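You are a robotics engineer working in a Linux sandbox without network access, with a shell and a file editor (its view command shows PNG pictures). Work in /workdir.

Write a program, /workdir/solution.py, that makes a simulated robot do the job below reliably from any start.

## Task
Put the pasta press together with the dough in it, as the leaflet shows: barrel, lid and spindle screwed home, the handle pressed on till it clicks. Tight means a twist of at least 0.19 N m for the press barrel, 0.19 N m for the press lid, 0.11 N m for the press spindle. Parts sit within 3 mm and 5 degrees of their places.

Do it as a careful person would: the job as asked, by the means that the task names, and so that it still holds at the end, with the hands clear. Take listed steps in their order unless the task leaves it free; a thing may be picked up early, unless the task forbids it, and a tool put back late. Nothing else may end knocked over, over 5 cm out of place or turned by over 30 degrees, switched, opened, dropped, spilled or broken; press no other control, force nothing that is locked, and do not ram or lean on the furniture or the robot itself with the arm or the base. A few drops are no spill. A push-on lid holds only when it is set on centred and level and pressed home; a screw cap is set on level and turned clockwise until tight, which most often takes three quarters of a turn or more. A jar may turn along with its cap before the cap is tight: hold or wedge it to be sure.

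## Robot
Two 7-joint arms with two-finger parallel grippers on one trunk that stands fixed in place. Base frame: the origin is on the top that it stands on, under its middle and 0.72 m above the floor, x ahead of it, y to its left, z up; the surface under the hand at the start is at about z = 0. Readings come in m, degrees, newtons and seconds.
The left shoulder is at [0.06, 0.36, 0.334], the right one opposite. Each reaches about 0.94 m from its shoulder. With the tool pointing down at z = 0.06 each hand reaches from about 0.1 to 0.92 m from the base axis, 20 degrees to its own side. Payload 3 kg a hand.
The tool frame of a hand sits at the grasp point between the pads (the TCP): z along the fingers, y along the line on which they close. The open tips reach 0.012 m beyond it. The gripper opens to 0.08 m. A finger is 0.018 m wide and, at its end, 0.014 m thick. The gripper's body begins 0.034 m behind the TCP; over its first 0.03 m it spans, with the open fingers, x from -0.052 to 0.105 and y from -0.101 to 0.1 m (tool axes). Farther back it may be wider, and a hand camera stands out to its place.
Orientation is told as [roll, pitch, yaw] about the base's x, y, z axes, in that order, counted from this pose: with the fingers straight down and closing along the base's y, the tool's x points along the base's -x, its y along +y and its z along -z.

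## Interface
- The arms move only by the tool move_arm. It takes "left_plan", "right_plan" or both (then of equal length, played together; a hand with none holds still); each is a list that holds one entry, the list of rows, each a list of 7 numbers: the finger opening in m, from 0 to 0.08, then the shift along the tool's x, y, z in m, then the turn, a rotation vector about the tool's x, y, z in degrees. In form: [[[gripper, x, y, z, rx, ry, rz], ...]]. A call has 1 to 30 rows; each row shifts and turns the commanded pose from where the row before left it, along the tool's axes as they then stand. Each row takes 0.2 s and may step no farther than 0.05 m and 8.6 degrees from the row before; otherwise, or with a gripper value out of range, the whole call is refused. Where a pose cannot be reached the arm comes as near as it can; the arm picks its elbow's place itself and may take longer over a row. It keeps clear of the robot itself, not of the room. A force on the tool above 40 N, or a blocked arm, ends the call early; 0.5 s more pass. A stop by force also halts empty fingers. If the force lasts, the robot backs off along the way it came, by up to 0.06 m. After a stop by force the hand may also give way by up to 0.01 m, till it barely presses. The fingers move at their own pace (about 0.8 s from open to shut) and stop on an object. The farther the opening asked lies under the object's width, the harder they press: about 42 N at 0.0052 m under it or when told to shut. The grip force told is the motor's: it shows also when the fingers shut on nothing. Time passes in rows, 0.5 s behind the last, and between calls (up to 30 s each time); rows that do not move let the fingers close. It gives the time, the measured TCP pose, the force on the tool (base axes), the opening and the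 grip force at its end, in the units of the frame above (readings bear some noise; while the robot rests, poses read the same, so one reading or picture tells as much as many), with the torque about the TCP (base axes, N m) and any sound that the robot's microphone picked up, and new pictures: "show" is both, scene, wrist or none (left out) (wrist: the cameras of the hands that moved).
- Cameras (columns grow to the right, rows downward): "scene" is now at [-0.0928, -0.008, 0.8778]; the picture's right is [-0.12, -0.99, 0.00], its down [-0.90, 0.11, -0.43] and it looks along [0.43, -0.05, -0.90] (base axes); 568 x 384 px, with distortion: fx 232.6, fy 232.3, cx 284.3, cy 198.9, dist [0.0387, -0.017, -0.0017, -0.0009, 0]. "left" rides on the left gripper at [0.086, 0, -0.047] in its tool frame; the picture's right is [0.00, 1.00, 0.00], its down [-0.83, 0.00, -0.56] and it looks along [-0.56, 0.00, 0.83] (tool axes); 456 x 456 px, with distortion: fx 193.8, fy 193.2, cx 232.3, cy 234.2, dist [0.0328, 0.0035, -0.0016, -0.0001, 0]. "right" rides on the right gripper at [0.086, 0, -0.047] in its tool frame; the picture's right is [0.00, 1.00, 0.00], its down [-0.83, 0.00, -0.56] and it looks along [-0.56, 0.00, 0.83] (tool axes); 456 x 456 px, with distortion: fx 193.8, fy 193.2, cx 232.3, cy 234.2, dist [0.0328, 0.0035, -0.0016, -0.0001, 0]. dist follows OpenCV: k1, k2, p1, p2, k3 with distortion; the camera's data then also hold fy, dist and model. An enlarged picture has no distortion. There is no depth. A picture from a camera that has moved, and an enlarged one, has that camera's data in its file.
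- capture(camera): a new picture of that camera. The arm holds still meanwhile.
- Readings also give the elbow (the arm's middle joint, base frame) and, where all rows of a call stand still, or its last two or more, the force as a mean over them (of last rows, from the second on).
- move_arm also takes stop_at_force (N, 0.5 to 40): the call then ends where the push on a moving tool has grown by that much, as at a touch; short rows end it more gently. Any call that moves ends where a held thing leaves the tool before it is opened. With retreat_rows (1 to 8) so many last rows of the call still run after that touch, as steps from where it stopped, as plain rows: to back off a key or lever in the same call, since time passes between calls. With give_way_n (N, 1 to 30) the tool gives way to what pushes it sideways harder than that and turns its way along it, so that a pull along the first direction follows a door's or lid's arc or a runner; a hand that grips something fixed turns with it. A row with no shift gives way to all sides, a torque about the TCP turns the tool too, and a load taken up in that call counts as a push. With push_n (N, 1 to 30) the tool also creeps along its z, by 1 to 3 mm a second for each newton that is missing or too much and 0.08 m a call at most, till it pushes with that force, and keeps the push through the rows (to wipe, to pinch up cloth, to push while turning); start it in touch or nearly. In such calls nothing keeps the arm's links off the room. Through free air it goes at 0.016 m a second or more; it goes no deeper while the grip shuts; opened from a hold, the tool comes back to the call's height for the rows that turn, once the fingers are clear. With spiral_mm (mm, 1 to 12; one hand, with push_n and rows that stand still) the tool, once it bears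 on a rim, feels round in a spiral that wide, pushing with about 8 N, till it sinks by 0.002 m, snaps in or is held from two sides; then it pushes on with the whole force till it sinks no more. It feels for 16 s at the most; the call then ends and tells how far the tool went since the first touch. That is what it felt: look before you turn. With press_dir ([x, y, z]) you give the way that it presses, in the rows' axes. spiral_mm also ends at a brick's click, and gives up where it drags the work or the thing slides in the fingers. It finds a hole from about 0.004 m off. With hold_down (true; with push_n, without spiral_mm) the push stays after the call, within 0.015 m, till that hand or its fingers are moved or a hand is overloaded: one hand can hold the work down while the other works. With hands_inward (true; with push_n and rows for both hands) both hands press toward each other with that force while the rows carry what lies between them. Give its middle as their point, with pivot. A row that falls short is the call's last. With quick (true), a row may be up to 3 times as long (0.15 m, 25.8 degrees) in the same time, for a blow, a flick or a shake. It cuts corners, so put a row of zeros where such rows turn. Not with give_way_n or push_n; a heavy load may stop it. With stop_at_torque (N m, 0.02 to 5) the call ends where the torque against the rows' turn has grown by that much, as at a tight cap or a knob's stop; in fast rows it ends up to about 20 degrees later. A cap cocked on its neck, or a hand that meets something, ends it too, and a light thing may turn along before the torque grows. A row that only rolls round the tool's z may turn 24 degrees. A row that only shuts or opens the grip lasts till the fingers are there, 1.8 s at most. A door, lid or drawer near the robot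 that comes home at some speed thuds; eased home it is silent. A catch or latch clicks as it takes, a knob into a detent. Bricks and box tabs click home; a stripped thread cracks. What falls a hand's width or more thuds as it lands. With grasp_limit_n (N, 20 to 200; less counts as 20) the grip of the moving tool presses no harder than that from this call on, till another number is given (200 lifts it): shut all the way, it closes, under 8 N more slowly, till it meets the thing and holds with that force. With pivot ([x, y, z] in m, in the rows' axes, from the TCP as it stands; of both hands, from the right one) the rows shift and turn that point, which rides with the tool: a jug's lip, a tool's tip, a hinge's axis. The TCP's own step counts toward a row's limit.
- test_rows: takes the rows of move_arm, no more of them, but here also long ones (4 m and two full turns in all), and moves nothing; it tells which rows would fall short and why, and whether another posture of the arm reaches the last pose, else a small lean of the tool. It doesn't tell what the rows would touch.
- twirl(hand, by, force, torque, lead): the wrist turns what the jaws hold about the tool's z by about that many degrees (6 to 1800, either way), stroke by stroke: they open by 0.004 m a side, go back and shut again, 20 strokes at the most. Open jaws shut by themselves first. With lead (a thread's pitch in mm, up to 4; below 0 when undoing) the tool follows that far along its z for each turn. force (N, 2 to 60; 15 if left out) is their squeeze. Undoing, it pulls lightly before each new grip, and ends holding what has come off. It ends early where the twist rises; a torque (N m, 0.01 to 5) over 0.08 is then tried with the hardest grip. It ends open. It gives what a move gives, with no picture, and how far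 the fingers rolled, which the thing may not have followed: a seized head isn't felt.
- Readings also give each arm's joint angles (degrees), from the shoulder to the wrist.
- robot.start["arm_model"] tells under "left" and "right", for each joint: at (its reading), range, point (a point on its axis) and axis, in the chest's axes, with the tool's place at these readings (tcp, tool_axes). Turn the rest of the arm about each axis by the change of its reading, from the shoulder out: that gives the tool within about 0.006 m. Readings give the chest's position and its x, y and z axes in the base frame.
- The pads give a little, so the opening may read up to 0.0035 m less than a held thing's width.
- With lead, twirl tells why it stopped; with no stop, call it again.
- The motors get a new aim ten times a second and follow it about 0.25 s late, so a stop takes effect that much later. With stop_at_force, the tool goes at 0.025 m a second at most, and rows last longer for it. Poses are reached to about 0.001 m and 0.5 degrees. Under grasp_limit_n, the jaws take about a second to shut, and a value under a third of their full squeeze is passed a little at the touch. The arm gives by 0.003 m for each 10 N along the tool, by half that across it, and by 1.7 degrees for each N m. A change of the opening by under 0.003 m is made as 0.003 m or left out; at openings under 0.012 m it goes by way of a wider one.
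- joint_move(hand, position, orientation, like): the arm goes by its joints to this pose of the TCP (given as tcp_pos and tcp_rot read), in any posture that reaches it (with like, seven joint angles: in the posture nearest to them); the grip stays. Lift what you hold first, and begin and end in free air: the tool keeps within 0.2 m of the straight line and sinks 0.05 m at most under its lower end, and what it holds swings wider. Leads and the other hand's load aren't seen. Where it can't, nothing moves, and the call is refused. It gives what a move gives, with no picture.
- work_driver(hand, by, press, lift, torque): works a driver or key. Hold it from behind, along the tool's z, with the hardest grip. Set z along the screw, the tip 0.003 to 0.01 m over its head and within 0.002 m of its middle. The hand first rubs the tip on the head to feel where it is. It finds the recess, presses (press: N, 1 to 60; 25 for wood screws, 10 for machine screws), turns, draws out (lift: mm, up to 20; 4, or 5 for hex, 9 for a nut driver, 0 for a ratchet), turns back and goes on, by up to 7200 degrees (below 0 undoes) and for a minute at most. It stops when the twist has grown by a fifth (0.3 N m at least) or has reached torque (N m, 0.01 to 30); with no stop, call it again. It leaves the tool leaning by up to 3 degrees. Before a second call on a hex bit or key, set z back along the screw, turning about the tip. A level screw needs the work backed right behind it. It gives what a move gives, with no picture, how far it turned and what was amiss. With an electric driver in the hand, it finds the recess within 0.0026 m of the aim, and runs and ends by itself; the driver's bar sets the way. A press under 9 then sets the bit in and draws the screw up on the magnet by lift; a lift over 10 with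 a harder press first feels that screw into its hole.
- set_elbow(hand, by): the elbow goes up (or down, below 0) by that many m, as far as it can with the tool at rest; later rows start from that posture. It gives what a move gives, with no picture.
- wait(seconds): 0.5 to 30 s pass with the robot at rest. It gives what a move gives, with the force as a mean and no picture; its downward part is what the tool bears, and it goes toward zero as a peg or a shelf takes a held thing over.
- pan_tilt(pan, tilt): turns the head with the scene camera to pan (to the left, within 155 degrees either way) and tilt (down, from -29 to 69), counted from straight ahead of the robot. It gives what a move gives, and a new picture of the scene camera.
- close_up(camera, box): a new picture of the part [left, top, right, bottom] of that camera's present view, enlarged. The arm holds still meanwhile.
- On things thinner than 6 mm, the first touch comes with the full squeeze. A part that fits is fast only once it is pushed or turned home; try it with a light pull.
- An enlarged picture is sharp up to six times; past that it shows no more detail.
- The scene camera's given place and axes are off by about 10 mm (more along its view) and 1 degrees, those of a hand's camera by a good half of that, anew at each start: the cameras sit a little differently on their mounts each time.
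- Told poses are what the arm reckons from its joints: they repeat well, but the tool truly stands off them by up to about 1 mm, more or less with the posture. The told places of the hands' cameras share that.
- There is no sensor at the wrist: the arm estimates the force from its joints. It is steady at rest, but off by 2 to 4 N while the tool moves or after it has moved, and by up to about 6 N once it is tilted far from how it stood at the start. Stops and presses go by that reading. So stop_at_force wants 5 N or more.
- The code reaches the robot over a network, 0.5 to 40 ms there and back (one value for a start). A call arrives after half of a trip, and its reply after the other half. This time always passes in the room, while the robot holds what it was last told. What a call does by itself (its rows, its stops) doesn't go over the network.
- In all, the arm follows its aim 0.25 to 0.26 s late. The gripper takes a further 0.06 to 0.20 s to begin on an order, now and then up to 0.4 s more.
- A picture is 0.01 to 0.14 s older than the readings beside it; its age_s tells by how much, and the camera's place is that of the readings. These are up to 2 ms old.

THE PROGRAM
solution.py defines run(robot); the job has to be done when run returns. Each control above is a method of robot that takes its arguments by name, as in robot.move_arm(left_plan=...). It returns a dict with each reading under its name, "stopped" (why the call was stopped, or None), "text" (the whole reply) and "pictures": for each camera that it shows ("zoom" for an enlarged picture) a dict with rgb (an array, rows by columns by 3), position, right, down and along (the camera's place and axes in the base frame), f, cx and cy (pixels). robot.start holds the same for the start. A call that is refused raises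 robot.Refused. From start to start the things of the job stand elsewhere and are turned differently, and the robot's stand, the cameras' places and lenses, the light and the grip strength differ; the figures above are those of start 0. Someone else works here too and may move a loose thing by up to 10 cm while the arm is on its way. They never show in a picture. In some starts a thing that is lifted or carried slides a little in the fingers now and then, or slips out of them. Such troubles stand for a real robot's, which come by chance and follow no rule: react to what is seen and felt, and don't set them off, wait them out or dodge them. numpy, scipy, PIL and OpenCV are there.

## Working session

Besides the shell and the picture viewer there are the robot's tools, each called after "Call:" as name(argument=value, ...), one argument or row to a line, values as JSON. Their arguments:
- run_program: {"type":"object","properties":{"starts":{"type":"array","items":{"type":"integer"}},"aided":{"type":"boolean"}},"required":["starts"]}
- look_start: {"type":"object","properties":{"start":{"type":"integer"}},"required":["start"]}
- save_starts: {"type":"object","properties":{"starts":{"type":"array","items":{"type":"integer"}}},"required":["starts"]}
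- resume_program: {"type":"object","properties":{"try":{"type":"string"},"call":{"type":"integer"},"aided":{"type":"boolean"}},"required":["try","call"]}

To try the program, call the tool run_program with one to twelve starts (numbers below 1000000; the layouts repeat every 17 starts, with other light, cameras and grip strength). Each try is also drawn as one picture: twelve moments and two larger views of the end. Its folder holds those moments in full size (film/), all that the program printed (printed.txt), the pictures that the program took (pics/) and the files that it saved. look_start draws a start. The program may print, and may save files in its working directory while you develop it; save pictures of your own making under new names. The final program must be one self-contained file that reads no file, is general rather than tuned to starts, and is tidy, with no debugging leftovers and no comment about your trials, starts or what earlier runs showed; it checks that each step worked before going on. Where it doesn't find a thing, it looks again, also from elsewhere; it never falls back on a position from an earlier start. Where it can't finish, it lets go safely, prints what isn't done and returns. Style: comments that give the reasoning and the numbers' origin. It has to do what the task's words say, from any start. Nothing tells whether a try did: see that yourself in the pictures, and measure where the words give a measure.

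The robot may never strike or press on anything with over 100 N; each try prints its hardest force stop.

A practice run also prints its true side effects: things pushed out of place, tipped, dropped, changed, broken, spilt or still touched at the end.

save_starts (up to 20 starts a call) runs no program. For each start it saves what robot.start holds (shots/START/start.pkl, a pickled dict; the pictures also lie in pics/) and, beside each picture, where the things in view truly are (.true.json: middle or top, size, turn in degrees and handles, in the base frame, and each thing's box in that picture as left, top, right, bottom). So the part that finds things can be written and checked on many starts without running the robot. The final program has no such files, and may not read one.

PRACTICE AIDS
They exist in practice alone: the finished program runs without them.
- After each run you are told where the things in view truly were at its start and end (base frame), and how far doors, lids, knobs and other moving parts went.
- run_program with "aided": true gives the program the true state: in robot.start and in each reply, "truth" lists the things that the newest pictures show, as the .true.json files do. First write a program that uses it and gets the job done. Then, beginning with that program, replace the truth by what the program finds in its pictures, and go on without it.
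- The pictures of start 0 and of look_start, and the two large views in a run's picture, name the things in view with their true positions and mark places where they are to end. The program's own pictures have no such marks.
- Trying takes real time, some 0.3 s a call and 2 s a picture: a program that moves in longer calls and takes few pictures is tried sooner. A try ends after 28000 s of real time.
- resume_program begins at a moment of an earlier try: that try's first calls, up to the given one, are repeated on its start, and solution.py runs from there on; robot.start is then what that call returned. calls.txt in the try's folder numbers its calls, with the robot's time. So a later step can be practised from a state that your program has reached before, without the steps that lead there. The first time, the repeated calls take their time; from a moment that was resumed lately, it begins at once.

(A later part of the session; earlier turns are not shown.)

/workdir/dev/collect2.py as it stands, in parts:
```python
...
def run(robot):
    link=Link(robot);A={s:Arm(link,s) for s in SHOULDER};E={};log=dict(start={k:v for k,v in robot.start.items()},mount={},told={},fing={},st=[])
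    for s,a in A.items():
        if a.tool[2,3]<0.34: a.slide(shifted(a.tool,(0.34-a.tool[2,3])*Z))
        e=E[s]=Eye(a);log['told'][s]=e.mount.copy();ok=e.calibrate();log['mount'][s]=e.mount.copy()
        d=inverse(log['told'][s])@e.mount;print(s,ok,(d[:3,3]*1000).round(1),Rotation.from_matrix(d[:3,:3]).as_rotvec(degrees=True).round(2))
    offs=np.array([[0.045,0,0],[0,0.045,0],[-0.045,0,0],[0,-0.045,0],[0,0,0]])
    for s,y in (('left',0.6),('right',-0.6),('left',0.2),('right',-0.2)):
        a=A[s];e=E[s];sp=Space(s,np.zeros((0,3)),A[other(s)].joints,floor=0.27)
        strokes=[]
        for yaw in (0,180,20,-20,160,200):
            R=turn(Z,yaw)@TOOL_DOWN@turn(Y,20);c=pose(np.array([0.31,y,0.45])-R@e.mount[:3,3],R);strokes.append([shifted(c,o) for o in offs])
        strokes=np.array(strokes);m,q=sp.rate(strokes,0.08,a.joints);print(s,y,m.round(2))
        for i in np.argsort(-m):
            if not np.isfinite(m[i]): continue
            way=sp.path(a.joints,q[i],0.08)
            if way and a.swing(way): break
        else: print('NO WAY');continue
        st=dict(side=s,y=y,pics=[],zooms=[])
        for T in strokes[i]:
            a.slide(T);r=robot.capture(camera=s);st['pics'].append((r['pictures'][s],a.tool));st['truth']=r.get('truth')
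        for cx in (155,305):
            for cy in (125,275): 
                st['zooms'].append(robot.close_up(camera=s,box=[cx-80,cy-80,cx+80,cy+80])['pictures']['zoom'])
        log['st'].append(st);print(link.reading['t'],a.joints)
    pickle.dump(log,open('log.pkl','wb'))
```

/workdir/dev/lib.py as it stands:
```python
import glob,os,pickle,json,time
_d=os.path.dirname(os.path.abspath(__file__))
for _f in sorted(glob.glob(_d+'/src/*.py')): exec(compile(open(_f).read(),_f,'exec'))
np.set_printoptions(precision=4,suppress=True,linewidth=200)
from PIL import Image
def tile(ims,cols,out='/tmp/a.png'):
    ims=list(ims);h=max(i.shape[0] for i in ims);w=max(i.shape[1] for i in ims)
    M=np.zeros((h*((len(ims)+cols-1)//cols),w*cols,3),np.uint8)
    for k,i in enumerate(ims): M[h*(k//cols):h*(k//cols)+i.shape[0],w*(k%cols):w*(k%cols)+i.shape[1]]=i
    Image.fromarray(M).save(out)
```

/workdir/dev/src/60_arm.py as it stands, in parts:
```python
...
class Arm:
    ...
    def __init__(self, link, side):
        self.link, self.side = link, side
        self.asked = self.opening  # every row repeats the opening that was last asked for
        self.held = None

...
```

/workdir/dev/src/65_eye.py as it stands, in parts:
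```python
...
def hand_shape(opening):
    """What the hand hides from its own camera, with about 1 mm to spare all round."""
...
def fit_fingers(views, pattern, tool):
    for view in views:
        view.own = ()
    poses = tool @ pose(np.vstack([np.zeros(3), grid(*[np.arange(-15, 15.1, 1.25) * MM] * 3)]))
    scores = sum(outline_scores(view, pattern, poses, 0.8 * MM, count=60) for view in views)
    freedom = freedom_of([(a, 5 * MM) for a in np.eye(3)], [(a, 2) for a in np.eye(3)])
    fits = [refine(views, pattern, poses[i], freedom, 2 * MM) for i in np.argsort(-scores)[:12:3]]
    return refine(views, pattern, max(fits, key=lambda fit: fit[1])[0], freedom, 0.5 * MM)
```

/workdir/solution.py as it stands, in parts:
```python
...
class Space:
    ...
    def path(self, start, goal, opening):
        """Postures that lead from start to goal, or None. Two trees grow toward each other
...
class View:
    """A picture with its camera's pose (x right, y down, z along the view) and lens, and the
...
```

Call:
run_program(
  starts=[0,3,6],
  aided=true,
)

```text
start 0: the program ran to its end; ended at 31 s after 67 calls; force stops 0; side effects: none; picture: runs/024_start0/film.png
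truly, at the start (base frame, m): pasta press stand middle [0.389, -0.037, 0.055], turned -11.0 degrees; bronze pasta die middle [0.307, 0.162, 0.008], turned 10.0 degrees; pasta dough middle [0.444, 0.216, 0.025], turned -94.0 degrees; press piston middle [0.247, 0.04, 0.013], turned 76.0 degrees; press barrel middle [0.184, 0.125, 0.026], turned 20.0 degrees; press lid middle [0.218, -0.228, 0.017], turned 100.0 degrees; press spindle middle [0.505, -0.192, 0.011], turned 117.0 degrees; press handle middle [0.179, -0.098, 0.01], turned 156.0 degrees; pasta press leaflet middle [0.643, 0.084, 0.118], turned -92.0 degrees; dough board middle [0.42, 0.16, 0.005], turned -86.0 degrees; drying rod middle [0.345, 0.269, 0.017], turned -90.0 degrees; drying rod middle [0.35, 0.309, 0.017], turned -90.0 degrees; spindle holder middle [0.36, -0.18, 0.018], turned -90.0 degrees; drying rod middle [0.348, 0.349, 0.017], turned -90.0 degrees; drying rod middle [0.355, 0.389, 0.017], turned -90.0 degrees; rod rest middle [0.35, 0.388, 0.01], turned -90.0 degrees
truly, at the end (base frame, m): pasta press stand middle [0.389, -0.037, 0.055], turned -11.0 degrees; bronze pasta die middle [0.307, 0.162, 0.008], turned 10.0 degrees; pasta dough middle [0.444, 0.216, 0.025], turned -94.0 degrees; press piston middle [0.247, 0.04, 0.013], turned 76.0 degrees; press barrel middle [0.184, 0.125, 0.026], turned 20.0 degrees; press lid middle [0.218, -0.228, 0.017], turned 100.0 degrees; press spindle middle [0.505, -0.192, 0.011], turned 117.0 degrees; press handle middle [0.179, -0.098, 0.01], turned 156.0 degrees; spindle holder middle [0.36, -0.18, 0.018], turned -90.0 degrees; drying rod middle [0.345, 0.269, 0.017], turned -90.0 degrees; rack handle middle [0.209, -0.33, 0.045],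 turned 0.0 degrees; drying rod middle [0.35, 0.309, 0.017], turned -90.0 degrees; dough board middle [0.42, 0.16, 0.005], turned -86.0 degrees; drying rod middle [0.348, 0.349, 0.017], turned -90.0 degrees; notched rail middle [0.322, -0.39, 0.036], turned -90.0 degrees; drying rod middle [0.355, 0.389, 0.017], turned -90.0 degrees
left True [2.  2.6 4.4] [0.39 0.07 0.12]
right True [3.3 5.  2.2] [ 0.41 -0.48 -0.3 ]
left 0.6 [-0.29 -0.54 -0.31 -0.26 -0.28 -0.84]
7.6 [-33.4 -23.9   4.7 134.8 -13.3  82.5 -46. ]
right -0.6 [-0.28 -0.59 -0.26 -0.3  -0.9  -0.31]
14.9 [-32.2 -23.6   3.2 135.3 -13.9  81.6 -45.9]
left 0.2 [-0.25 -0.94 -0.24 -0.25  -inf -0.56]
23.2 [ 17.7 -29.7  -0.6 139.1  12.1  86.5  34.5]
right -0.2 [-0.24 -0.93 -0.25 -0.24 -0.57  -inf]
30.7 [ 20.9 -25.7   1.6 136.    7.9  88.2  21. ]

start 3: the program ran to its end; ended at 35 s after 69 calls; force stops 0; side effects: none; picture: runs/024_start3/film.png
truly, at the start (base frame, m): pasta press stand middle [0.353, 0.007, 0.055], turned -93.0 degrees; bronze pasta die middle [0.27, -0.211, 0.008], turned 174.0 degrees; pasta dough middle [0.471, 0.093, 0.025], turned -87.0 degrees; press piston middle [0.229, 0.083, 0.013], turned 67.0 degrees; press barrel middle [0.108, 0.083, 0.026], turned -52.0 degrees; press lid middle [0.199, -0.219, 0.017], turned -75.0 degrees; press spindle middle [0.453, -0.055, 0.016], turned -36.0 degrees; press handle middle [0.14, -0.064, 0.01], turned 8.0 degrees; drying rod middle [0.35, 0.309, 0.017], turned -90.0 degrees; drying rod middle [0.348, 0.349, 0.017], turned -90.0 degrees; drying rod middle [0.355, 0.389, 0.017], turned -90.0 degrees; drying rod middle [0.345, 0.269, 0.017], turned -90.0 degrees; rod rest middle [0.35, 0.388, 0.01], turned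 -90.0 degrees; drying rod middle [0.351, 0.429, 0.017], turned -90.0 degrees; drying rod middle [0.346, 0.469, 0.017], turned -90.0 degrees; dough board middle [0.42, 0.16, 0.005], turned -86.0 degrees
truly, at the end (base frame, m): pasta press stand middle [0.353, 0.007, 0.055], turned -93.0 degrees; bronze pasta die middle [0.27, -0.211, 0.008], turned 174.0 degrees; pasta dough middle [0.471, 0.093, 0.025], turned -87.0 degrees; press piston middle [0.229, 0.083, 0.013], turned 67.0 degrees; press barrel middle [0.108, 0.083, 0.026], turned -52.0 degrees; press lid middle [0.199, -0.219, 0.017], turned -75.0 degrees; press spindle middle [0.453, -0.055, 0.016], turned -36.0 degrees; press handle middle [0.14, -0.064, 0.01], turned 8.0 degrees; drying rod middle [0.345, 0.269, 0.017], turned -90.0 degrees; drying rod middle [0.35, 0.309, 0.017], turned -90.0 degrees; spindle holder middle [0.36, -0.18, 0.018], turned -90.0 degrees; rack handle middle [0.209, -0.33, 0.045], turned 0.0 degrees; drying rod middle [0.348, 0.349, 0.017], turned -90.0 degrees; dough board middle [0.42, 0.16, 0.005], turned -86.0 degrees; notched rail middle [0.322, -0.39, 0.036], turned -90.0 degrees; drying rod middle [0.355, 0.389, 0.017], turned -90.0 degrees
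left True [-7.8  1.9  0.1] [ 0.08  0.6  -0.74]
right True [ 2.3  2.6 11.7] [-0.55  0.37  0.2 ]
left 0.6 [-0.28 -0.76 -0.3  -0.25 -0.32 -0.91]
8.8 [-33.8 -22.7   4.7 134.3 -13.2  81.7 -46.3]
right -0.6 [-0.28 -0.54 -0.26 -0.31 -0.8  -0.27]
16.6 [-31.2 -24.    2.6 134.3 -14.1  83.2 -45.6]
left 0.2 [-0.25 -0.94 -0.24 -0.25  -inf -0.57]
25.4 [  9.7 -30.2   5.3 139.9  14.3  86.8  31.2]
right -0.2 [-0.24 -0.82 -0.25 -0.24 -0.51  -inf]
34.3 [ 18.9 -30.   -1.4 138.6  11.3  87.4  35.3]

start 6: the program crashed; ended at 6 s after 9 calls; force stops 0; side effects: none; picture: runs/024_start6/film.png
truly, at the start (base frame, m): pasta press stand middle [0.407, -0.504, 0.055], turned 7.0 degrees; bronze pasta die middle [0.196, -0.362, 0.008], turned -153.0 degrees; pasta dough middle [0.406, -0.378, 0.017], turned -150.0 degrees; press piston middle [0.267, -0.59, 0.013], turned -103.0 degrees; press barrel middle [0.192, -0.278, 0.026], turned 176.0 degrees; press lid middle [0.281, -0.669, 0.017], turned 103.0 degrees; press spindle middle [0.169, -0.625, 0.01], turned -110.0 degrees; press handle middle [0.188, -0.486, 0.01], turned 170.0 degrees; rack handle middle [0.209, -0.78, 0.045], turned 0.0 degrees; rack handle middle [0.209, -0.9, 0.045], turned 0.0 degrees; notched rail middle [0.267, -0.84, 0.036], turned -90.0 degrees; drying rod middle [0.355, -0.061, 0.017], turned -90.0 degrees; drying rod middle [0.351, -0.021, 0.017], turned -90.0 degrees; drying rod middle [0.346, 0.019, 0.017], turned -90.0 degrees; drying rod middle [0.348, -0.101, 0.017], turned -90.0 degrees; drying rod middle [0.353, 0.059, 0.017], turned -90.0 degrees
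truly, at the end (base frame, m): pasta press stand middle [0.407, -0.504, 0.055], turned 7.0 degrees; bronze pasta die middle [0.196, -0.362, 0.008], turned -153.0 degrees; pasta dough middle [0.406, -0.378, 0.017], turned -150.0 degrees; press piston middle [0.267, -0.59, 0.013], turned -103.0 degrees; press barrel middle [0.192, -0.278, 0.026], turned 176.0 degrees; press lid middle [0.281, -0.669, 0.017], turned 103.0 degrees; press spindle middle [0.169, -0.625, 0.01], turned -110.0 degrees; press handle middle [0.188, -0.486, 0.01], turned 170.0 degrees; rack handle middle [0.209, -0.78, 0.045], turned 0.0 degrees; rack handle middle [0.209, -0.9, 0.045], turned 0.0 degrees; notched rail middle [0.267, -0.84, 0.036], turned -90.0 degrees; rail holder middle [0.265, -0.84, 0.01], turned -90.0 degrees; notched rail middle [0.322, -0.84, 0.036], turned -90.0 degrees
left True [-5.9 -8.  -8.6] [0.37 0.77 0.45]
right True [0.2 5.6 6.7] [ 0.97 -0.6  -0.46]
left 0.6 [-0.36 -0.68 -0.39 -0.31 -0.37 -1.13]
Traceback (most recent call last):
  File "solution.py", line 882, in run
    a.slide(T);r=robot.capture(camera=s);st['pics'].append((r['pictures'][s],a.tool));st['truth']=r.get('truth')
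    ~~~~~~~^^^
  File "solution.py", line 742, in slide
    return self.play(np.c_[steps[:, :3, 3], Rotation.from_matrix(steps[:, :3, :3]).as_rotvec(degrees=True)],
           ~~~~~~~~~^^^^^^^^^^^^^^^^^^^^^^^^^^^^^^^^^^^^^^^^^^^^^^^^^^^^^^^^^^^^^^^^^^^^^^^^^^^^^^^^^^^^^^^^
  File "solution.py", line 732, in play
    reply = self.link.call("move_arm", **{self.side + "_plan": [rows[i:i + 30]]}, **options)
  File "solution.py", line 705, in call
    reply = getattr(self.robot, control)(**arguments)
Refused: 0.0801 is not a number from 0 to 0.08
```

```bash
cd /workdir/dev; sed -i 's/self.asked = self.opening  # every row/self.asked = min(self.opening, WIDE)  # every row/' src/60_arm.py; cat src/*.py collect2.py > ../solution.py
```

```text
(no output)
```

Call:
run_program(
  starts=[6,1,2,4,5,7,8],
  aided=true,
)

```text
start 6: the program ran to its end; ended at 36 s after 69 calls; force stops 0; side effects: none; picture: runs/025_start6/film.png
truly, at the start (base frame, m): pasta press stand middle [0.407, -0.504, 0.055], turned 7.0 degrees; bronze pasta die middle [0.196, -0.362, 0.008], turned -153.0 degrees; pasta dough middle [0.406, -0.378, 0.017], turned -150.0 degrees; press piston middle [0.267, -0.59, 0.013], turned -103.0 degrees; press barrel middle [0.192, -0.278, 0.026], turned 176.0 degrees; press lid middle [0.281, -0.669, 0.017], turned 103.0 degrees; press spindle middle [0.169, -0.625, 0.01], turned -110.0 degrees; press handle middle [0.188, -0.486, 0.01], turned 170.0 degrees; rack handle middle [0.209, -0.78, 0.045], turned 0.0 degrees; rack handle middle [0.209, -0.9, 0.045], turned 0.0 degrees; notched rail middle [0.267, -0.84, 0.036], turned -90.0 degrees; drying rod middle [0.355, -0.061, 0.017], turned -90.0 degrees; drying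 rod middle [0.351, -0.021, 0.017], turned -90.0 degrees; drying rod middle [0.346, 0.019, 0.017], turned -90.0 degrees; drying rod middle [0.348, -0.101, 0.017], turned -90.0 degrees; drying rod middle [0.353, 0.059, 0.017], turned -90.0 degrees
truly, at the end (base frame, m): pasta press stand middle [0.407, -0.504, 0.055], turned 7.0 degrees; bronze pasta die middle [0.196, -0.362, 0.008], turned -153.0 degrees; pasta dough middle [0.406, -0.378, 0.017], turned -150.0 degrees; press piston middle [0.267, -0.59, 0.013], turned -103.0 degrees; press barrel middle [0.192, -0.278, 0.026], turned 176.0 degrees; press lid middle [0.281, -0.669, 0.017], turned 103.0 degrees; press spindle middle [0.169, -0.625, 0.01], turned -110.0 degrees; press handle middle [0.188, -0.486, 0.01], turned 170.0 degrees; drying rod middle [0.345, -0.181, 0.017], turned -90.0 degrees; drying rod middle [0.35, -0.141, 0.017], turned -90.0 degrees; drying rod middle [0.348, -0.101, 0.017], turned -90.0 degrees; dough board middle [0.364, -0.307, 0.005], turned -60.0 degrees; drying rod middle [0.353, 0.059, 0.017], turned -90.0 degrees; drying rod middle [0.355, -0.061, 0.017], turned -90.0 degrees; rod rest middle [0.35, -0.062, 0.01], turned -90.0 degrees; drying rack leaflet middle [0.649, 0.27, 0.118], turned -90.0 degrees
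left True [-6.  -8.  -8.7] [0.38 0.81 0.43]
right True [0.2 5.6 6.7] [ 0.97 -0.6  -0.46]
left 0.6 [-0.36 -0.68 -0.39 -0.31 -0.37 -1.13]
9.6 [-24.7 -21.3  -2.4 133.9 -15.4  81.6 -42.4]
right -0.6 [-0.29 -0.56 -0.25 -0.32 -0.77 -0.31]
17.4 [-32.3 -24.4   3.4 135.3 -13.6  82.3 -46. ]
left 0.2 [-0.25 -1.31 -0.24 -0.26  -inf -0.62]
26.4 [ 11.7 -28.2   3.2 139.1  13.1  85.6  31.7]
right -0.2 [-0.24 -0.89 -0.25 -0.24 -0.56  -inf]
35.3 [ 18.5 -29.9  -0.7 139.3  11.7  86.8  35.8]

start 1: the program ran to its end; ended at 38 s after 69 calls; force stops 0; side effects: none; picture: runs/025_start1/film.png
truly, at the start (base frame, m): pasta press stand middle [0.413, 0.015, 0.055], turned -175.0 degrees; bronze pasta die middle [0.127, 0.097, 0.008], turned 121.0 degrees; pasta dough middle [0.456, -0.104, 0.025], turned 119.0 degrees; press piston middle [0.102, -0.008, 0.013], turned 5.0 degrees; press barrel middle [0.267, 0.146, 0.026], turned 98.0 degrees; press lid middle [0.233, -0.218, 0.017], turned -118.0 degrees; press spindle middle [0.183, -0.174, 0.011], turned -83.0 degrees; press handle middle [0.132, -0.095, 0.01], turned -169.0 degrees; pasta press leaflet middle [0.654, 0.042, 0.118], turned -90.0 degrees; drip pan middle [0.428, -0.39, 0.013], turned -90.0 degrees; spindle holder middle [0.36, -0.18, 0.018], turned -90.0 degrees; notched rail middle [0.322, -0.39, 0.036], turned -90.0 degrees; dough board middle [0.42, 0.16, 0.005], turned -86.0 degrees; notched rail middle [0.267, -0.39, 0.036], turned -90.0 degrees
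truly, at the end (base frame, m): pasta press stand middle [0.413, 0.015, 0.055], turned -175.0 degrees; bronze pasta die middle [0.127, 0.097, 0.008], turned 121.0 degrees; pasta dough middle [0.456, -0.104, 0.025], turned 119.0 degrees; press piston middle [0.102, -0.008, 0.013], turned 5.0 degrees; press barrel middle [0.267, 0.146, 0.026], turned 98.0 degrees; press lid middle [0.233, -0.218, 0.017], turned -118.0 degrees; press spindle middle [0.183, -0.174, 0.011], turned -83.0 degrees; press handle middle [0.132, -0.095, 0.01], turned -169.0 degrees; drying rod middle [0.345, 0.269, 0.017], turned -90.0 degrees; spindle holder middle [0.36, -0.18, 0.018], turned -90.0 degrees; drying rod middle [0.35, 0.309, 0.017], turned -90.0 degrees; rack handle middle [0.209, -0.33, 0.045], turned 0.0 degrees; dough board middle [0.42, 0.16, 0.005], turned -86.0 degrees; drying rod middle [0.348, 0.349, 0.017], turned -90.0 degrees; notched rail middle [0.322, -0.39, 0.036], turned -90.0 degrees; drying rod middle [0.355, 0.389, 0.017], turned -90.0 degrees
left True [ 0.3  9.5 -1.8] [-0.24 -0.11 -0.71]
right True [ 3.6 -0.8  6.1] [ 0.79 -0.27  0.39]
left 0.6 [-0.29 -0.62 -0.31 -0.27 -0.33 -0.95]
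11.5 [-23.  -24.2  -4.3 136.1 -16.4  82.4 -42.6]
right -0.6 [-0.28 -0.58 -0.26 -0.3  -0.86 -0.3 ]
19.9 [-20.7 -23.4  -6.3 134.1 -17.3  83.6 -41.9]
left 0.2 [-0.24 -1.07 -0.23 -0.24  -inf -0.62]
29.9 [ 1.800e+01 -2.960e+01 -1.000e-01  1.404e+02  1.210e+01  8.520e+01
  3.490e+01]
right -0.2 [-0.24 -0.91 -0.24 -0.23 -0.54  -inf]
38.2 [ 19.3 -29.1  -2.1 138.5  10.8  86.9  35.3]

start 2: the program ran to its end; ended at 36 s after 69 calls; force stops 0; side effects: none; picture: runs/025_start2/film.png
truly, at the start (base frame, m): pasta press stand middle [0.385, -0.088, 0.055], turned -3.0 degrees; bronze pasta die middle [0.247, -0.211, 0.008], turned 175.0 degrees; pasta dough middle [0.272, 0.025, 0.025], turned 173.0 degrees; press piston middle [0.161, -0.266, 0.013], turned -140.0 degrees; press barrel middle [0.182, -0.027, 0.026], turned 180.0 degrees; press lid middle [0.258, -0.29, 0.017], turned -119.0 degrees; press spindle middle [0.425, -0.228, 0.01], turned 174.0 degrees; press handle middle [0.1, -0.173, 0.01], turned 18.0 degrees; pasta press leaflet middle [0.635, -0.105, 0.118], turned -87.0 degrees; dough board middle [0.42, 0.06, 0.005], turned -86.0 degrees; spindle holder middle [0.36, -0.28, 0.018], turned -90.0 degrees; drying rod middle [0.345, 0.169, 0.017], turned -90.0 degrees; drying rod middle [0.35, 0.209, 0.017], turned -90.0 degrees; drying rod middle [0.348, 0.249, 0.017], turned -90.0 degrees; notched rail middle [0.322, -0.49, 0.036], turned -90.0 degrees; drip pan middle [0.428, -0.49, 0.013], turned -90.0 degrees
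truly, at the end (base frame, m): pasta press stand middle [0.385, -0.088, 0.055], turned -3.0 degrees; bronze pasta die middle [0.247, -0.211, 0.008], turned 175.0 degrees; pasta dough middle [0.272, 0.025, 0.025], turned 173.0 degrees; press piston middle [0.161, -0.266, 0.013], turned -140.0 degrees; press barrel middle [0.182, -0.027, 0.026], turned 180.0 degrees; press lid middle [0.258, -0.29, 0.017], turned -119.0 degrees; press spindle middle [0.425, -0.228, 0.01], turned 174.0 degrees; press handle middle [0.1, -0.173, 0.01], turned 18.0 degrees; drying rod middle [0.35, 0.209, 0.017], turned -90.0 degrees; drying rod middle [0.348, 0.249, 0.017], turned -90.0 degrees; drying rod middle [0.345, 0.169, 0.017], turned -90.0 degrees; spindle holder middle [0.36, -0.28, 0.018], turned -90.0 degrees; drying rod middle [0.355, 0.289, 0.017], turned -90.0 degrees; rod rest middle [0.35, 0.288, 0.01], turned -90.0 degrees; drying rod middle [0.351, 0.329, 0.017], turned -90.0 degrees; drying rod middle [0.346, 0.369, 0.017], turned -90.0 degrees
left True [-3.6  2.3 -5.2] [0.75 0.03 0.16]
right True [-4.1 -0.9 -2.7] [ 0.44 -0.69  0.42]
left 0.6 [-0.32 -0.64 -0.34 -0.29 -0.34 -1.02]
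10.7 [-23.6 -22.8  -3.9 135.  -16.   82.1 -42.7]
right -0.6 [-0.29 -0.58 -0.25 -0.34 -0.95 -0.29]
18.0 [-24.  -23.5  -2.5 135.7 -15.8  82.4 -41.7]
left 0.2 [-0.24 -1.15 -0.24 -0.25  -inf -0.61]
26.9 [ 18.8 -29.1  -1.8 140.   11.5  85.1  34.8]
right -0.2 [-0.25 -1.38 -0.25 -0.24 -0.64  -inf]
35.4 [ 19.4 -27.6  -1.7 138.6  11.5  85.3  35.4]

start 4: the program ran to its end; ended at 33 s after 68 calls; force stops 0; side effects: none; picture: runs/025_start4/film.png
truly, at the start (base frame, m): pasta press stand middle [0.315, 0.084, 0.055], turned -90.0 degrees; bronze pasta die middle [0.191, 0.17, 0.008], turned 145.0 degrees; pasta dough middle [0.473, 0.118, 0.025], turned 101.0 degrees; press piston middle [0.449, -0.029, 0.013], turned 153.0 degrees; press barrel middle [0.143, 0.071, 0.026], turned 123.0 degrees; press lid middle [0.265, 0.278, 0.017], turned -47.0 degrees; press spindle middle [0.471, -0.112, 0.011], turned 49.0 degrees; press handle middle [0.231, -0.092, 0.01], turned -61.0 degrees; dough board middle [0.42, 0.26, 0.005], turned -86.0 degrees; pasta press leaflet middle [0.657, 0.092, 0.118], turned -91.0 degrees; drying rod middle [0.345, 0.369, 0.017], turned -90.0 degrees; drip pan middle [0.428, -0.29, 0.013], turned -90.0 degrees; drying rod middle [0.35, 0.409, 0.017], turned -90.0 degrees; drying rod middle [0.348, 0.449, 0.017], turned -90.0 degrees; notched rail middle [0.322, -0.29, 0.036], turned -90.0 degrees; drying rod middle [0.355, 0.489, 0.017], turned -90.0 degrees
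truly, at the end (base frame, m): pasta press stand middle [0.315, 0.084, 0.055], turned -90.0 degrees; bronze pasta die middle [0.191, 0.17, 0.008], turned 145.0 degrees; pasta dough middle [0.473, 0.118, 0.025], turned 101.0 degrees; press piston middle [0.449, -0.029, 0.013], turned 153.0 degrees; press barrel middle [0.143, 0.071, 0.026], turned 123.0 degrees; press lid middle [0.265, 0.278, 0.017], turned -47.0 degrees; press spindle middle [0.471, -0.112, 0.011], turned 49.0 degrees; press handle middle [0.231, -0.092, 0.01], turned -61.0 degrees; rack handle middle [0.209, -0.23, 0.045], turned 0.0 degrees; notched rail middle [0.322, -0.29, 0.036], turned -90.0 degrees; notched rail middle [0.267, -0.29, 0.036], turned -90.0 degrees; dough board middle [0.42, 0.26, 0.005], turned -86.0 degrees; rack handle middle [0.209, -0.35, 0.045], turned 0.0 degrees; drip pan middle [0.428, -0.29, 0.013], turned -90.0 degrees; drying rod middle [0.345, 0.369, 0.017], turned -90.0 degrees; spindle holder middle [0.36, -0.08, 0.018], turned -90.0 degrees
left True [-0.2 11.6  3.8] [ 0.58  0.32 -0.35]
right True [-2.8  2.9  9.9] [ 0.17  0.27 -0.08]
left 0.6 [-0.26 -0.57 -0.28 -0.24 -0.29 -0.84]
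7.8 [-32.3 -24.3   3.1 135.5 -13.7  81.9 -46.4]
right -0.6 [-0.27 -0.51 -0.25 -0.29 -0.79 -0.27]
15.5 [-32.1 -25.    3.8 135.1 -13.5  83.3 -45.6]
left 0.2 [-0.24 -0.9  -0.24 -0.25  -inf -0.56]
24.2 [ 17.6 -30.3  -0.3 139.9  12.1  86.5  34.9]
right -0.2 [-0.25 -0.88 -0.24 -0.24 -0.54  -inf]
33.0 [ 17.1 -29.5   0.7 138.4  12.4  87.2  35.3]

start 5: the program ran to its end; ended at 35 s after 71 calls; force stops 0; side effects: none; picture: runs/025_start5/film.png
truly, at the start (base frame, m): pasta press stand middle [0.401, -0.011, 0.055], turned -153.0 degrees; bronze pasta die middle [0.172, 0.139, 0.008], turned -144.0 degrees; pasta dough middle [0.302, 0.203, 0.025], turned -61.0 degrees; press piston middle [0.135, -0.092, 0.013], turned 92.0 degrees; press barrel middle [0.159, 0.02, 0.026], turned 1.0 degrees; press lid middle [0.063, -0.133, 0.017], turned -94.0 degrees; press spindle middle [0.256, 0.092, 0.011], turned 142.0 degrees; press handle middle [0.25, -0.063, 0.01], turned 93.0 degrees; pasta press leaflet middle [0.647, 0.005, 0.118], turned -91.0 degrees; drying rod middle [0.355, 0.389, 0.017], turned -90.0 degrees; drying rod middle [0.351, 0.429, 0.017], turned -90.0 degrees; drying rod middle [0.346, 0.469, 0.017], turned -90.0 degrees; drying rod middle [0.353, 0.509, 0.017], turned -90.0 degrees; drying rod middle [0.348, 0.349, 0.017], turned -90.0 degrees; rod rest middle [0.35, 0.388, 0.01], turned -90.0 degrees; drying rod middle [0.35, 0.309, 0.017], turned -90.0 degrees
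truly, at the end (base frame, m): pasta press stand middle [0.401, -0.011, 0.055], turned -153.0 degrees; bronze pasta die middle [0.172, 0.139, 0.008], turned -144.0 degrees; pasta dough middle [0.302, 0.203, 0.025], turned -61.0 degrees; press piston middle [0.135, -0.092, 0.013], turned 92.0 degrees; press barrel middle [0.159, 0.02, 0.026], turned 1.0 degrees; press lid middle [0.063, -0.133, 0.017], turned -94.0 degrees; press spindle middle [0.256, 0.092, 0.011], turned 142.0 degrees; press handle middle [0.25, -0.063, 0.01], turned 93.0 degrees; drying rod middle [0.345, 0.269, 0.017], turned -90.0 degrees; drying rod middle [0.35, 0.309, 0.017], turned -90.0 degrees; spindle holder middle [0.36, -0.18, 0.018], turned -90.0 degrees; rack handle middle [0.209, -0.33, 0.045], turned 0.0 degrees; dough board middle [0.42, 0.16, 0.005], turned -86.0 degrees; drying rod middle [0.348, 0.349, 0.017], turned -90.0 degrees; notched rail middle [0.322, -0.39, 0.036], turned -90.0 degrees; drying rod middle [0.355, 0.389, 0.017], turned -90.0 degrees
left True [0.1 7.  0.6] [-0.38 -0.04 -0.27]
right True [-3.5  6.  14. ] [ 0.29 -0.67  0.05]
left 0.6 [-0.26 -0.59 -0.28 -0.23 -0.3  -0.87]
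8.6 [-23.5 -24.5  -4.1 135.9 -16.2  82.4 -43.4]
right -0.6 [-0.3  -0.5  -0.28 -0.31 -0.78 -0.27]
17.6 [-56.1 -45.2  -5.8 152.5  16.3  69.6  94.7]
left 0.2 [-0.24 -1.03 -0.24 -0.24  -inf -0.6 ]
26.1 [ 1.770e+01 -2.950e+01 -1.000e-01  1.397e+02  1.200e+01  8.580e+01
  3.500e+01]
right -0.2 [-0.28 -0.89 -0.29 -0.26 -0.59  -inf]
35.1 [ 16.6 -29.6   1.5 138.1  12.6  87.9  35.6]

start 7: the program ran to its end; ended at 34 s after 68 calls; force stops 0; side effects: none; picture: runs/025_start7/film.png
truly, at the start (base frame, m): pasta press stand middle [0.36, -0.01, 0.055], turned -90.0 degrees; bronze pasta die middle [0.061, 0.075, 0.008], turned 148.0 degrees; pasta dough middle [0.483, 0.108, 0.017], turned 13.0 degrees; press piston middle [0.209, 0.131, 0.013], turned 161.0 degrees; press barrel middle [0.169, -0.063, 0.026], turned -56.0 degrees; press lid middle [0.247, -0.199, 0.017], turned -6.0 degrees; press spindle middle [0.483, -0.019, 0.011], turned 163.0 degrees; press handle middle [0.321, 0.173, 0.01], turned -129.0 degrees; pasta press leaflet middle [0.652, 0.074, 0.118], turned -88.0 degrees; dough board middle [0.435, 0.187, 0.005], turned -77.0 degrees; spindle holder middle [0.36, -0.18, 0.018], turned -90.0 degrees; drying rod middle [0.345, 0.269, 0.017], turned -90.0 degrees; drying rod middle [0.35, 0.309, 0.017], turned -90.0 degrees; drying rod middle [0.348, 0.349, 0.017], turned -90.0 degrees; drip pan middle [0.428, -0.39, 0.013], turned -90.0 degrees
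truly, at the end (base frame, m): pasta press stand middle [0.36, -0.01, 0.055], turned -90.0 degrees; bronze pasta die middle [0.061, 0.075, 0.008], turned 148.0 degrees; pasta dough middle [0.483, 0.108, 0.017], turned 13.0 degrees; press piston middle [0.209, 0.131, 0.013], turned 161.0 degrees; press barrel middle [0.169, -0.063, 0.026], turned -56.0 degrees; press lid middle [0.247, -0.199, 0.017], turned -6.0 degrees; press spindle middle [0.483, -0.019, 0.011], turned 163.0 degrees; press handle middle [0.321, 0.173, 0.01], turned -129.0 degrees; drying rod middle [0.345, 0.269, 0.017], turned -90.0 degrees; spindle holder middle [0.36, -0.18, 0.018], turned -90.0 degrees; drying rod middle [0.35, 0.309, 0.017], turned -90.0 degrees; rack handle middle [0.209, -0.33, 0.045], turned 0.0 degrees; dough board middle [0.435, 0.187, 0.005], turned -77.0 degrees; drying rod middle [0.348, 0.349, 0.017], turned -90.0 degrees; notched rail middle [0.322, -0.39, 0.036], turned -90.0 degrees; drying rod middle [0.355, 0.389, 0.017], turned -90.0 degrees
left True [-1.1 -4.6 -4. ] [ 0.34  0.09 -0.29]
right True [ 1.5 -5.3  5.7] [ 0.79 -0.11  0.07]
left 0.6 [-0.3  -0.63 -0.35 -0.26 -0.32 -0.99]
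9.0 [-23.9 -22.3  -3.2 134.3 -15.7  82.5 -42.2]
right -0.6 [-0.31 -0.59 -0.28 -0.33 -0.89 -0.31]
17.6 [-21.9 -23.2  -4.7 133.8 -16.5  83.6 -42.3]
left 0.2 [-0.25 -1.21 -0.24 -0.25  -inf -0.6 ]
25.9 [ 20.9 -28.5  -3.9 139.   10.2  85.2  35.5]
right -0.2 [-0.24 -0.98 -0.25 -0.24 -0.54  -inf]
34.2 [ 19.6 -28.6  -2.5 138.   10.7  86.8  35.2]

start 8: the program ran to its end; ended at 34 s after 69 calls; force stops 0; side effects: none; picture: runs/025_start8/film.png
truly, at the start (base frame, m): pasta press stand middle [0.36, -0.085, 0.055], turned 180.0 degrees; bronze pasta die middle [0.304, 0.069, 0.008], turned -113.0 degrees; pasta dough middle [0.433, -0.201, 0.025], turned -29.0 degrees; press piston middle [0.178, 0.096, 0.013], turned 12.0 degrees; press barrel middle [0.144, 0.006, 0.026], turned -163.0 degrees; press lid middle [0.261, -0.306, 0.017], turned -29.0 degrees; press spindle middle [0.077, -0.122, 0.01], turned 157.0 degrees; press handle middle [0.187, -0.183, 0.01], turned -178.0 degrees; pasta press leaflet middle [0.609, -0.138, 0.118], turned -91.0 degrees; notched rail middle [0.322, -0.49, 0.036], turned -90.0 degrees; drip pan middle [0.428, -0.49, 0.013], turned -90.0 degrees; notched rail middle [0.267, -0.49, 0.036], turned -90.0 degrees; spindle holder middle [0.36, -0.28, 0.018], turned -90.0 degrees; rail holder middle [0.265, -0.49, 0.01], turned -90.0 degrees; dough board middle [0.42, 0.06, 0.005], turned -86.0 degrees
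truly, at the end (base frame, m): pasta press stand middle [0.36, -0.085, 0.055], turned 180.0 degrees; bronze pasta die middle [0.304, 0.069, 0.008], turned -113.0 degrees; pasta dough middle [0.433, -0.201, 0.025], turned -29.0 degrees; press piston middle [0.178, 0.096, 0.013], turned 12.0 degrees; press barrel middle [0.144, 0.006, 0.026], turned -163.0 degrees; press lid middle [0.261, -0.306, 0.017], turned -29.0 degrees; press spindle middle [0.077, -0.122, 0.01], turned 157.0 degrees; press handle middle [0.187, -0.183, 0.01], turned -178.0 degrees; spindle holder middle [0.36, -0.28, 0.018], turned -90.0 degrees; drying rod middle [0.35, 0.209, 0.017], turned -90.0 degrees; drying rod middle [0.348, 0.249, 0.017], turned -90.0 degrees; drying rod middle [0.345, 0.169, 0.017], turned -90.0 degrees; drying rod middle [0.355, 0.289, 0.017], turned -90.0 degrees; drying rod middle [0.351, 0.329, 0.017], turned -90.0 degrees; rod rest middle [0.35, 0.288, 0.01], turned -90.0 degrees; drying rod middle [0.346, 0.369, 0.017], turned -90.0 degrees
left True [-5.  -0.4  0.8] [0.56 0.09 0.41]
right True [ 7.2 -0.7 -4.5] [-0.02  0.77  0.28]
left 0.6 [-0.33 -0.62 -0.35 -0.31 -0.35 -0.97]
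10.5 [-34.4 -23.    5.3 134.4 -13.   81.8 -46.3]
right -0.6 [-0.29 -0.65 -0.25 -0.36 -0.99 -0.34]
17.3 [-20.9 -22.   -6.3 134.3 -17.   82.  -41.9]
left 0.2 [-0.25 -0.96 -0.24 -0.25  -inf -0.57]
25.8 [  9.5 -29.6   5.9 139.   14.3  87.4  31.6]
right -0.2 [-0.24 -1.07 -0.25 -0.24 -0.59  -inf]
34.4 [ 12.1 -29.    3.5 139.7  12.5  86.2  32.2]
```

```bash
cd /workdir/runs; tail -n 20 025*/printed.txt | grep -v '^[0-9]' | cut -c1-100
```

```text
==> 025_start1/printed.txt <==
left True [ 0.3  9.5 -1.8] [-0.24 -0.11 -0.71]
right True [ 3.6 -0.8  6.1] [ 0.79 -0.27  0.39]
left 0.6 [-0.29 -0.62 -0.31 -0.27 -0.33 -0.95]
right -0.6 [-0.28 -0.58 -0.26 -0.3  -0.86 -0.3 ]
left 0.2 [-0.24 -1.07 -0.23 -0.24  -inf -0.62]
  3.490e+01]
right -0.2 [-0.24 -0.91 -0.24 -0.23 -0.54  -inf]

==> 025_start2/printed.txt <==
left True [-3.6  2.3 -5.2] [0.75 0.03 0.16]
right True [-4.1 -0.9 -2.7] [ 0.44 -0.69  0.42]
left 0.6 [-0.32 -0.64 -0.34 -0.29 -0.34 -1.02]
right -0.6 [-0.29 -0.58 -0.25 -0.34 -0.95 -0.29]
left 0.2 [-0.24 -1.15 -0.24 -0.25  -inf -0.61]
right -0.2 [-0.25 -1.38 -0.25 -0.24 -0.64  -inf]

==> 025_start4/printed.txt <==
left True [-0.2 11.6  3.8] [ 0.58  0.32 -0.35]
right True [-2.8  2.9  9.9] [ 0.17  0.27 -0.08]
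left 0.6 [-0.26 -0.57 -0.28 -0.24 -0.29 -0.84]
right -0.6 [-0.27 -0.51 -0.25 -0.29 -0.79 -0.27]
left 0.2 [-0.24 -0.9  -0.24 -0.25  -inf -0.56]
right -0.2 [-0.25 -0.88 -0.24 -0.24 -0.54  -inf]

==> 025_start5/printed.txt <==
left True [0.1 7.  0.6] [-0.38 -0.04 -0.27]
right True [-3.5  6.  14. ] [ 0.29 -0.67  0.05]
left 0.6 [-0.26 -0.59 -0.28 -0.23 -0.3  -0.87]
right -0.6 [-0.3  -0.5  -0.28 -0.31 -0.78 -0.27]
left 0.2 [-0.24 -1.03 -0.24 -0.24  -inf -0.6 ]
  3.500e+01]
right -0.2 [-0.28 -0.89 -0.29 -0.26 -0.59  -inf]

==> 025_start6/printed.txt <==
left True [-6.  -8.  -8.7] [0.38 0.81 0.43]
right True [0.2 5.6 6.7] [ 0.97 -0.6  -0.46]
left 0.6 [-0.36 -0.68 -0.39 -0.31 -0.37 -1.13]
right -0.6 [-0.29 -0.56 -0.25 -0.32 -0.77 -0.31]
left 0.2 [-0.25 -1.31 -0.24 -0.26  -inf -0.62]
right -0.2 [-0.24 -0.89 -0.25 -0.24 -0.56  -inf]

==> 025_start7/printed.txt <==
left True [-1.1 -4.6 -4. ] [ 0.34  0.09 -0.29]
right True [ 1.5 -5.3  5.7] [ 0.79 -0.11  0.07]
left 0.6 [-0.3  -0.63 -0.35 -0.26 -0.32 -0.99]
right -0.6 [-0.31 -0.59 -0.28 -0.33 -0.89 -0.31]
left 0.2 [-0.25 -1.21 -0.24 -0.25  -inf -0.6 ]
right -0.2 [-0.24 -0.98 -0.25 -0.24 -0.54  -inf]

==> 025_start8/printed.txt <==
left True [-5.  -0.4  0.8] [0.56 0.09 0.41]
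right True [ 7.2 -0.7 -4.5] [-0.02  0.77  0.28]
left 0.6 [-0.33 -0.62 -0.35 -0.31 -0.35 -0.97]
right -0.6 [-0.29 -0.65 -0.25 -0.36 -0.99 -0.34]
left 0.2 [-0.25 -0.96 -0.24 -0.25  -inf -0.57]
right -0.2 [-0.24 -1.07 -0.25 -0.24 -0.59  -inf]
```

```bash
cd /workdir/dev; sed -i 's/np.arange(-15, 15.1, 1.25)/np.arange(-21, 21.1, 1.5)/' src/65_eye.py; sed -i "s/;print(s,y,m.round(2))//; s/;print(link.reading\['t'\],a.joints)//" collect2.py; cat src/*.py collect2.py > ../solution.py
cat > sv.py <<'E'
from lib import *
def logs(): return {int(d.split('start')[1]):d for d in sorted(glob.glob('../runs/02[4-6]_start*')) if os.path.exists(d+'/log.pkl')}
def load(n):
    L=pickle.load(open(logs()[n]+'/log.pkl','rb'));T={}
    for t in L['start']['truth']+[t for st in L['st'] for t in st['truth']]: T[t['name']]=t
    L['T']=T
    for st in L['st']:
        m=L['mount'][st['side']]@FIX
        st['views']=[View(p,tool@m,[(hand_shape(0.08),tool)]) for p,tool in st['pics']];tool=st['pics'][-1][1]
        st['zv']=[View(p,tool@m,[(hand_shape(0.08),tool)]) for p in st['zooms']]
    return L
FIX=np.eye(4)
if __name__=='__main__':
    tile([load(n)['st'][k]['views'][-1].rgb for n,k in ((1,2),(2,3),(4,2),(5,3),(6,1),(7,2))],3)
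E
./py sv.py
```

```text
(no output)
```

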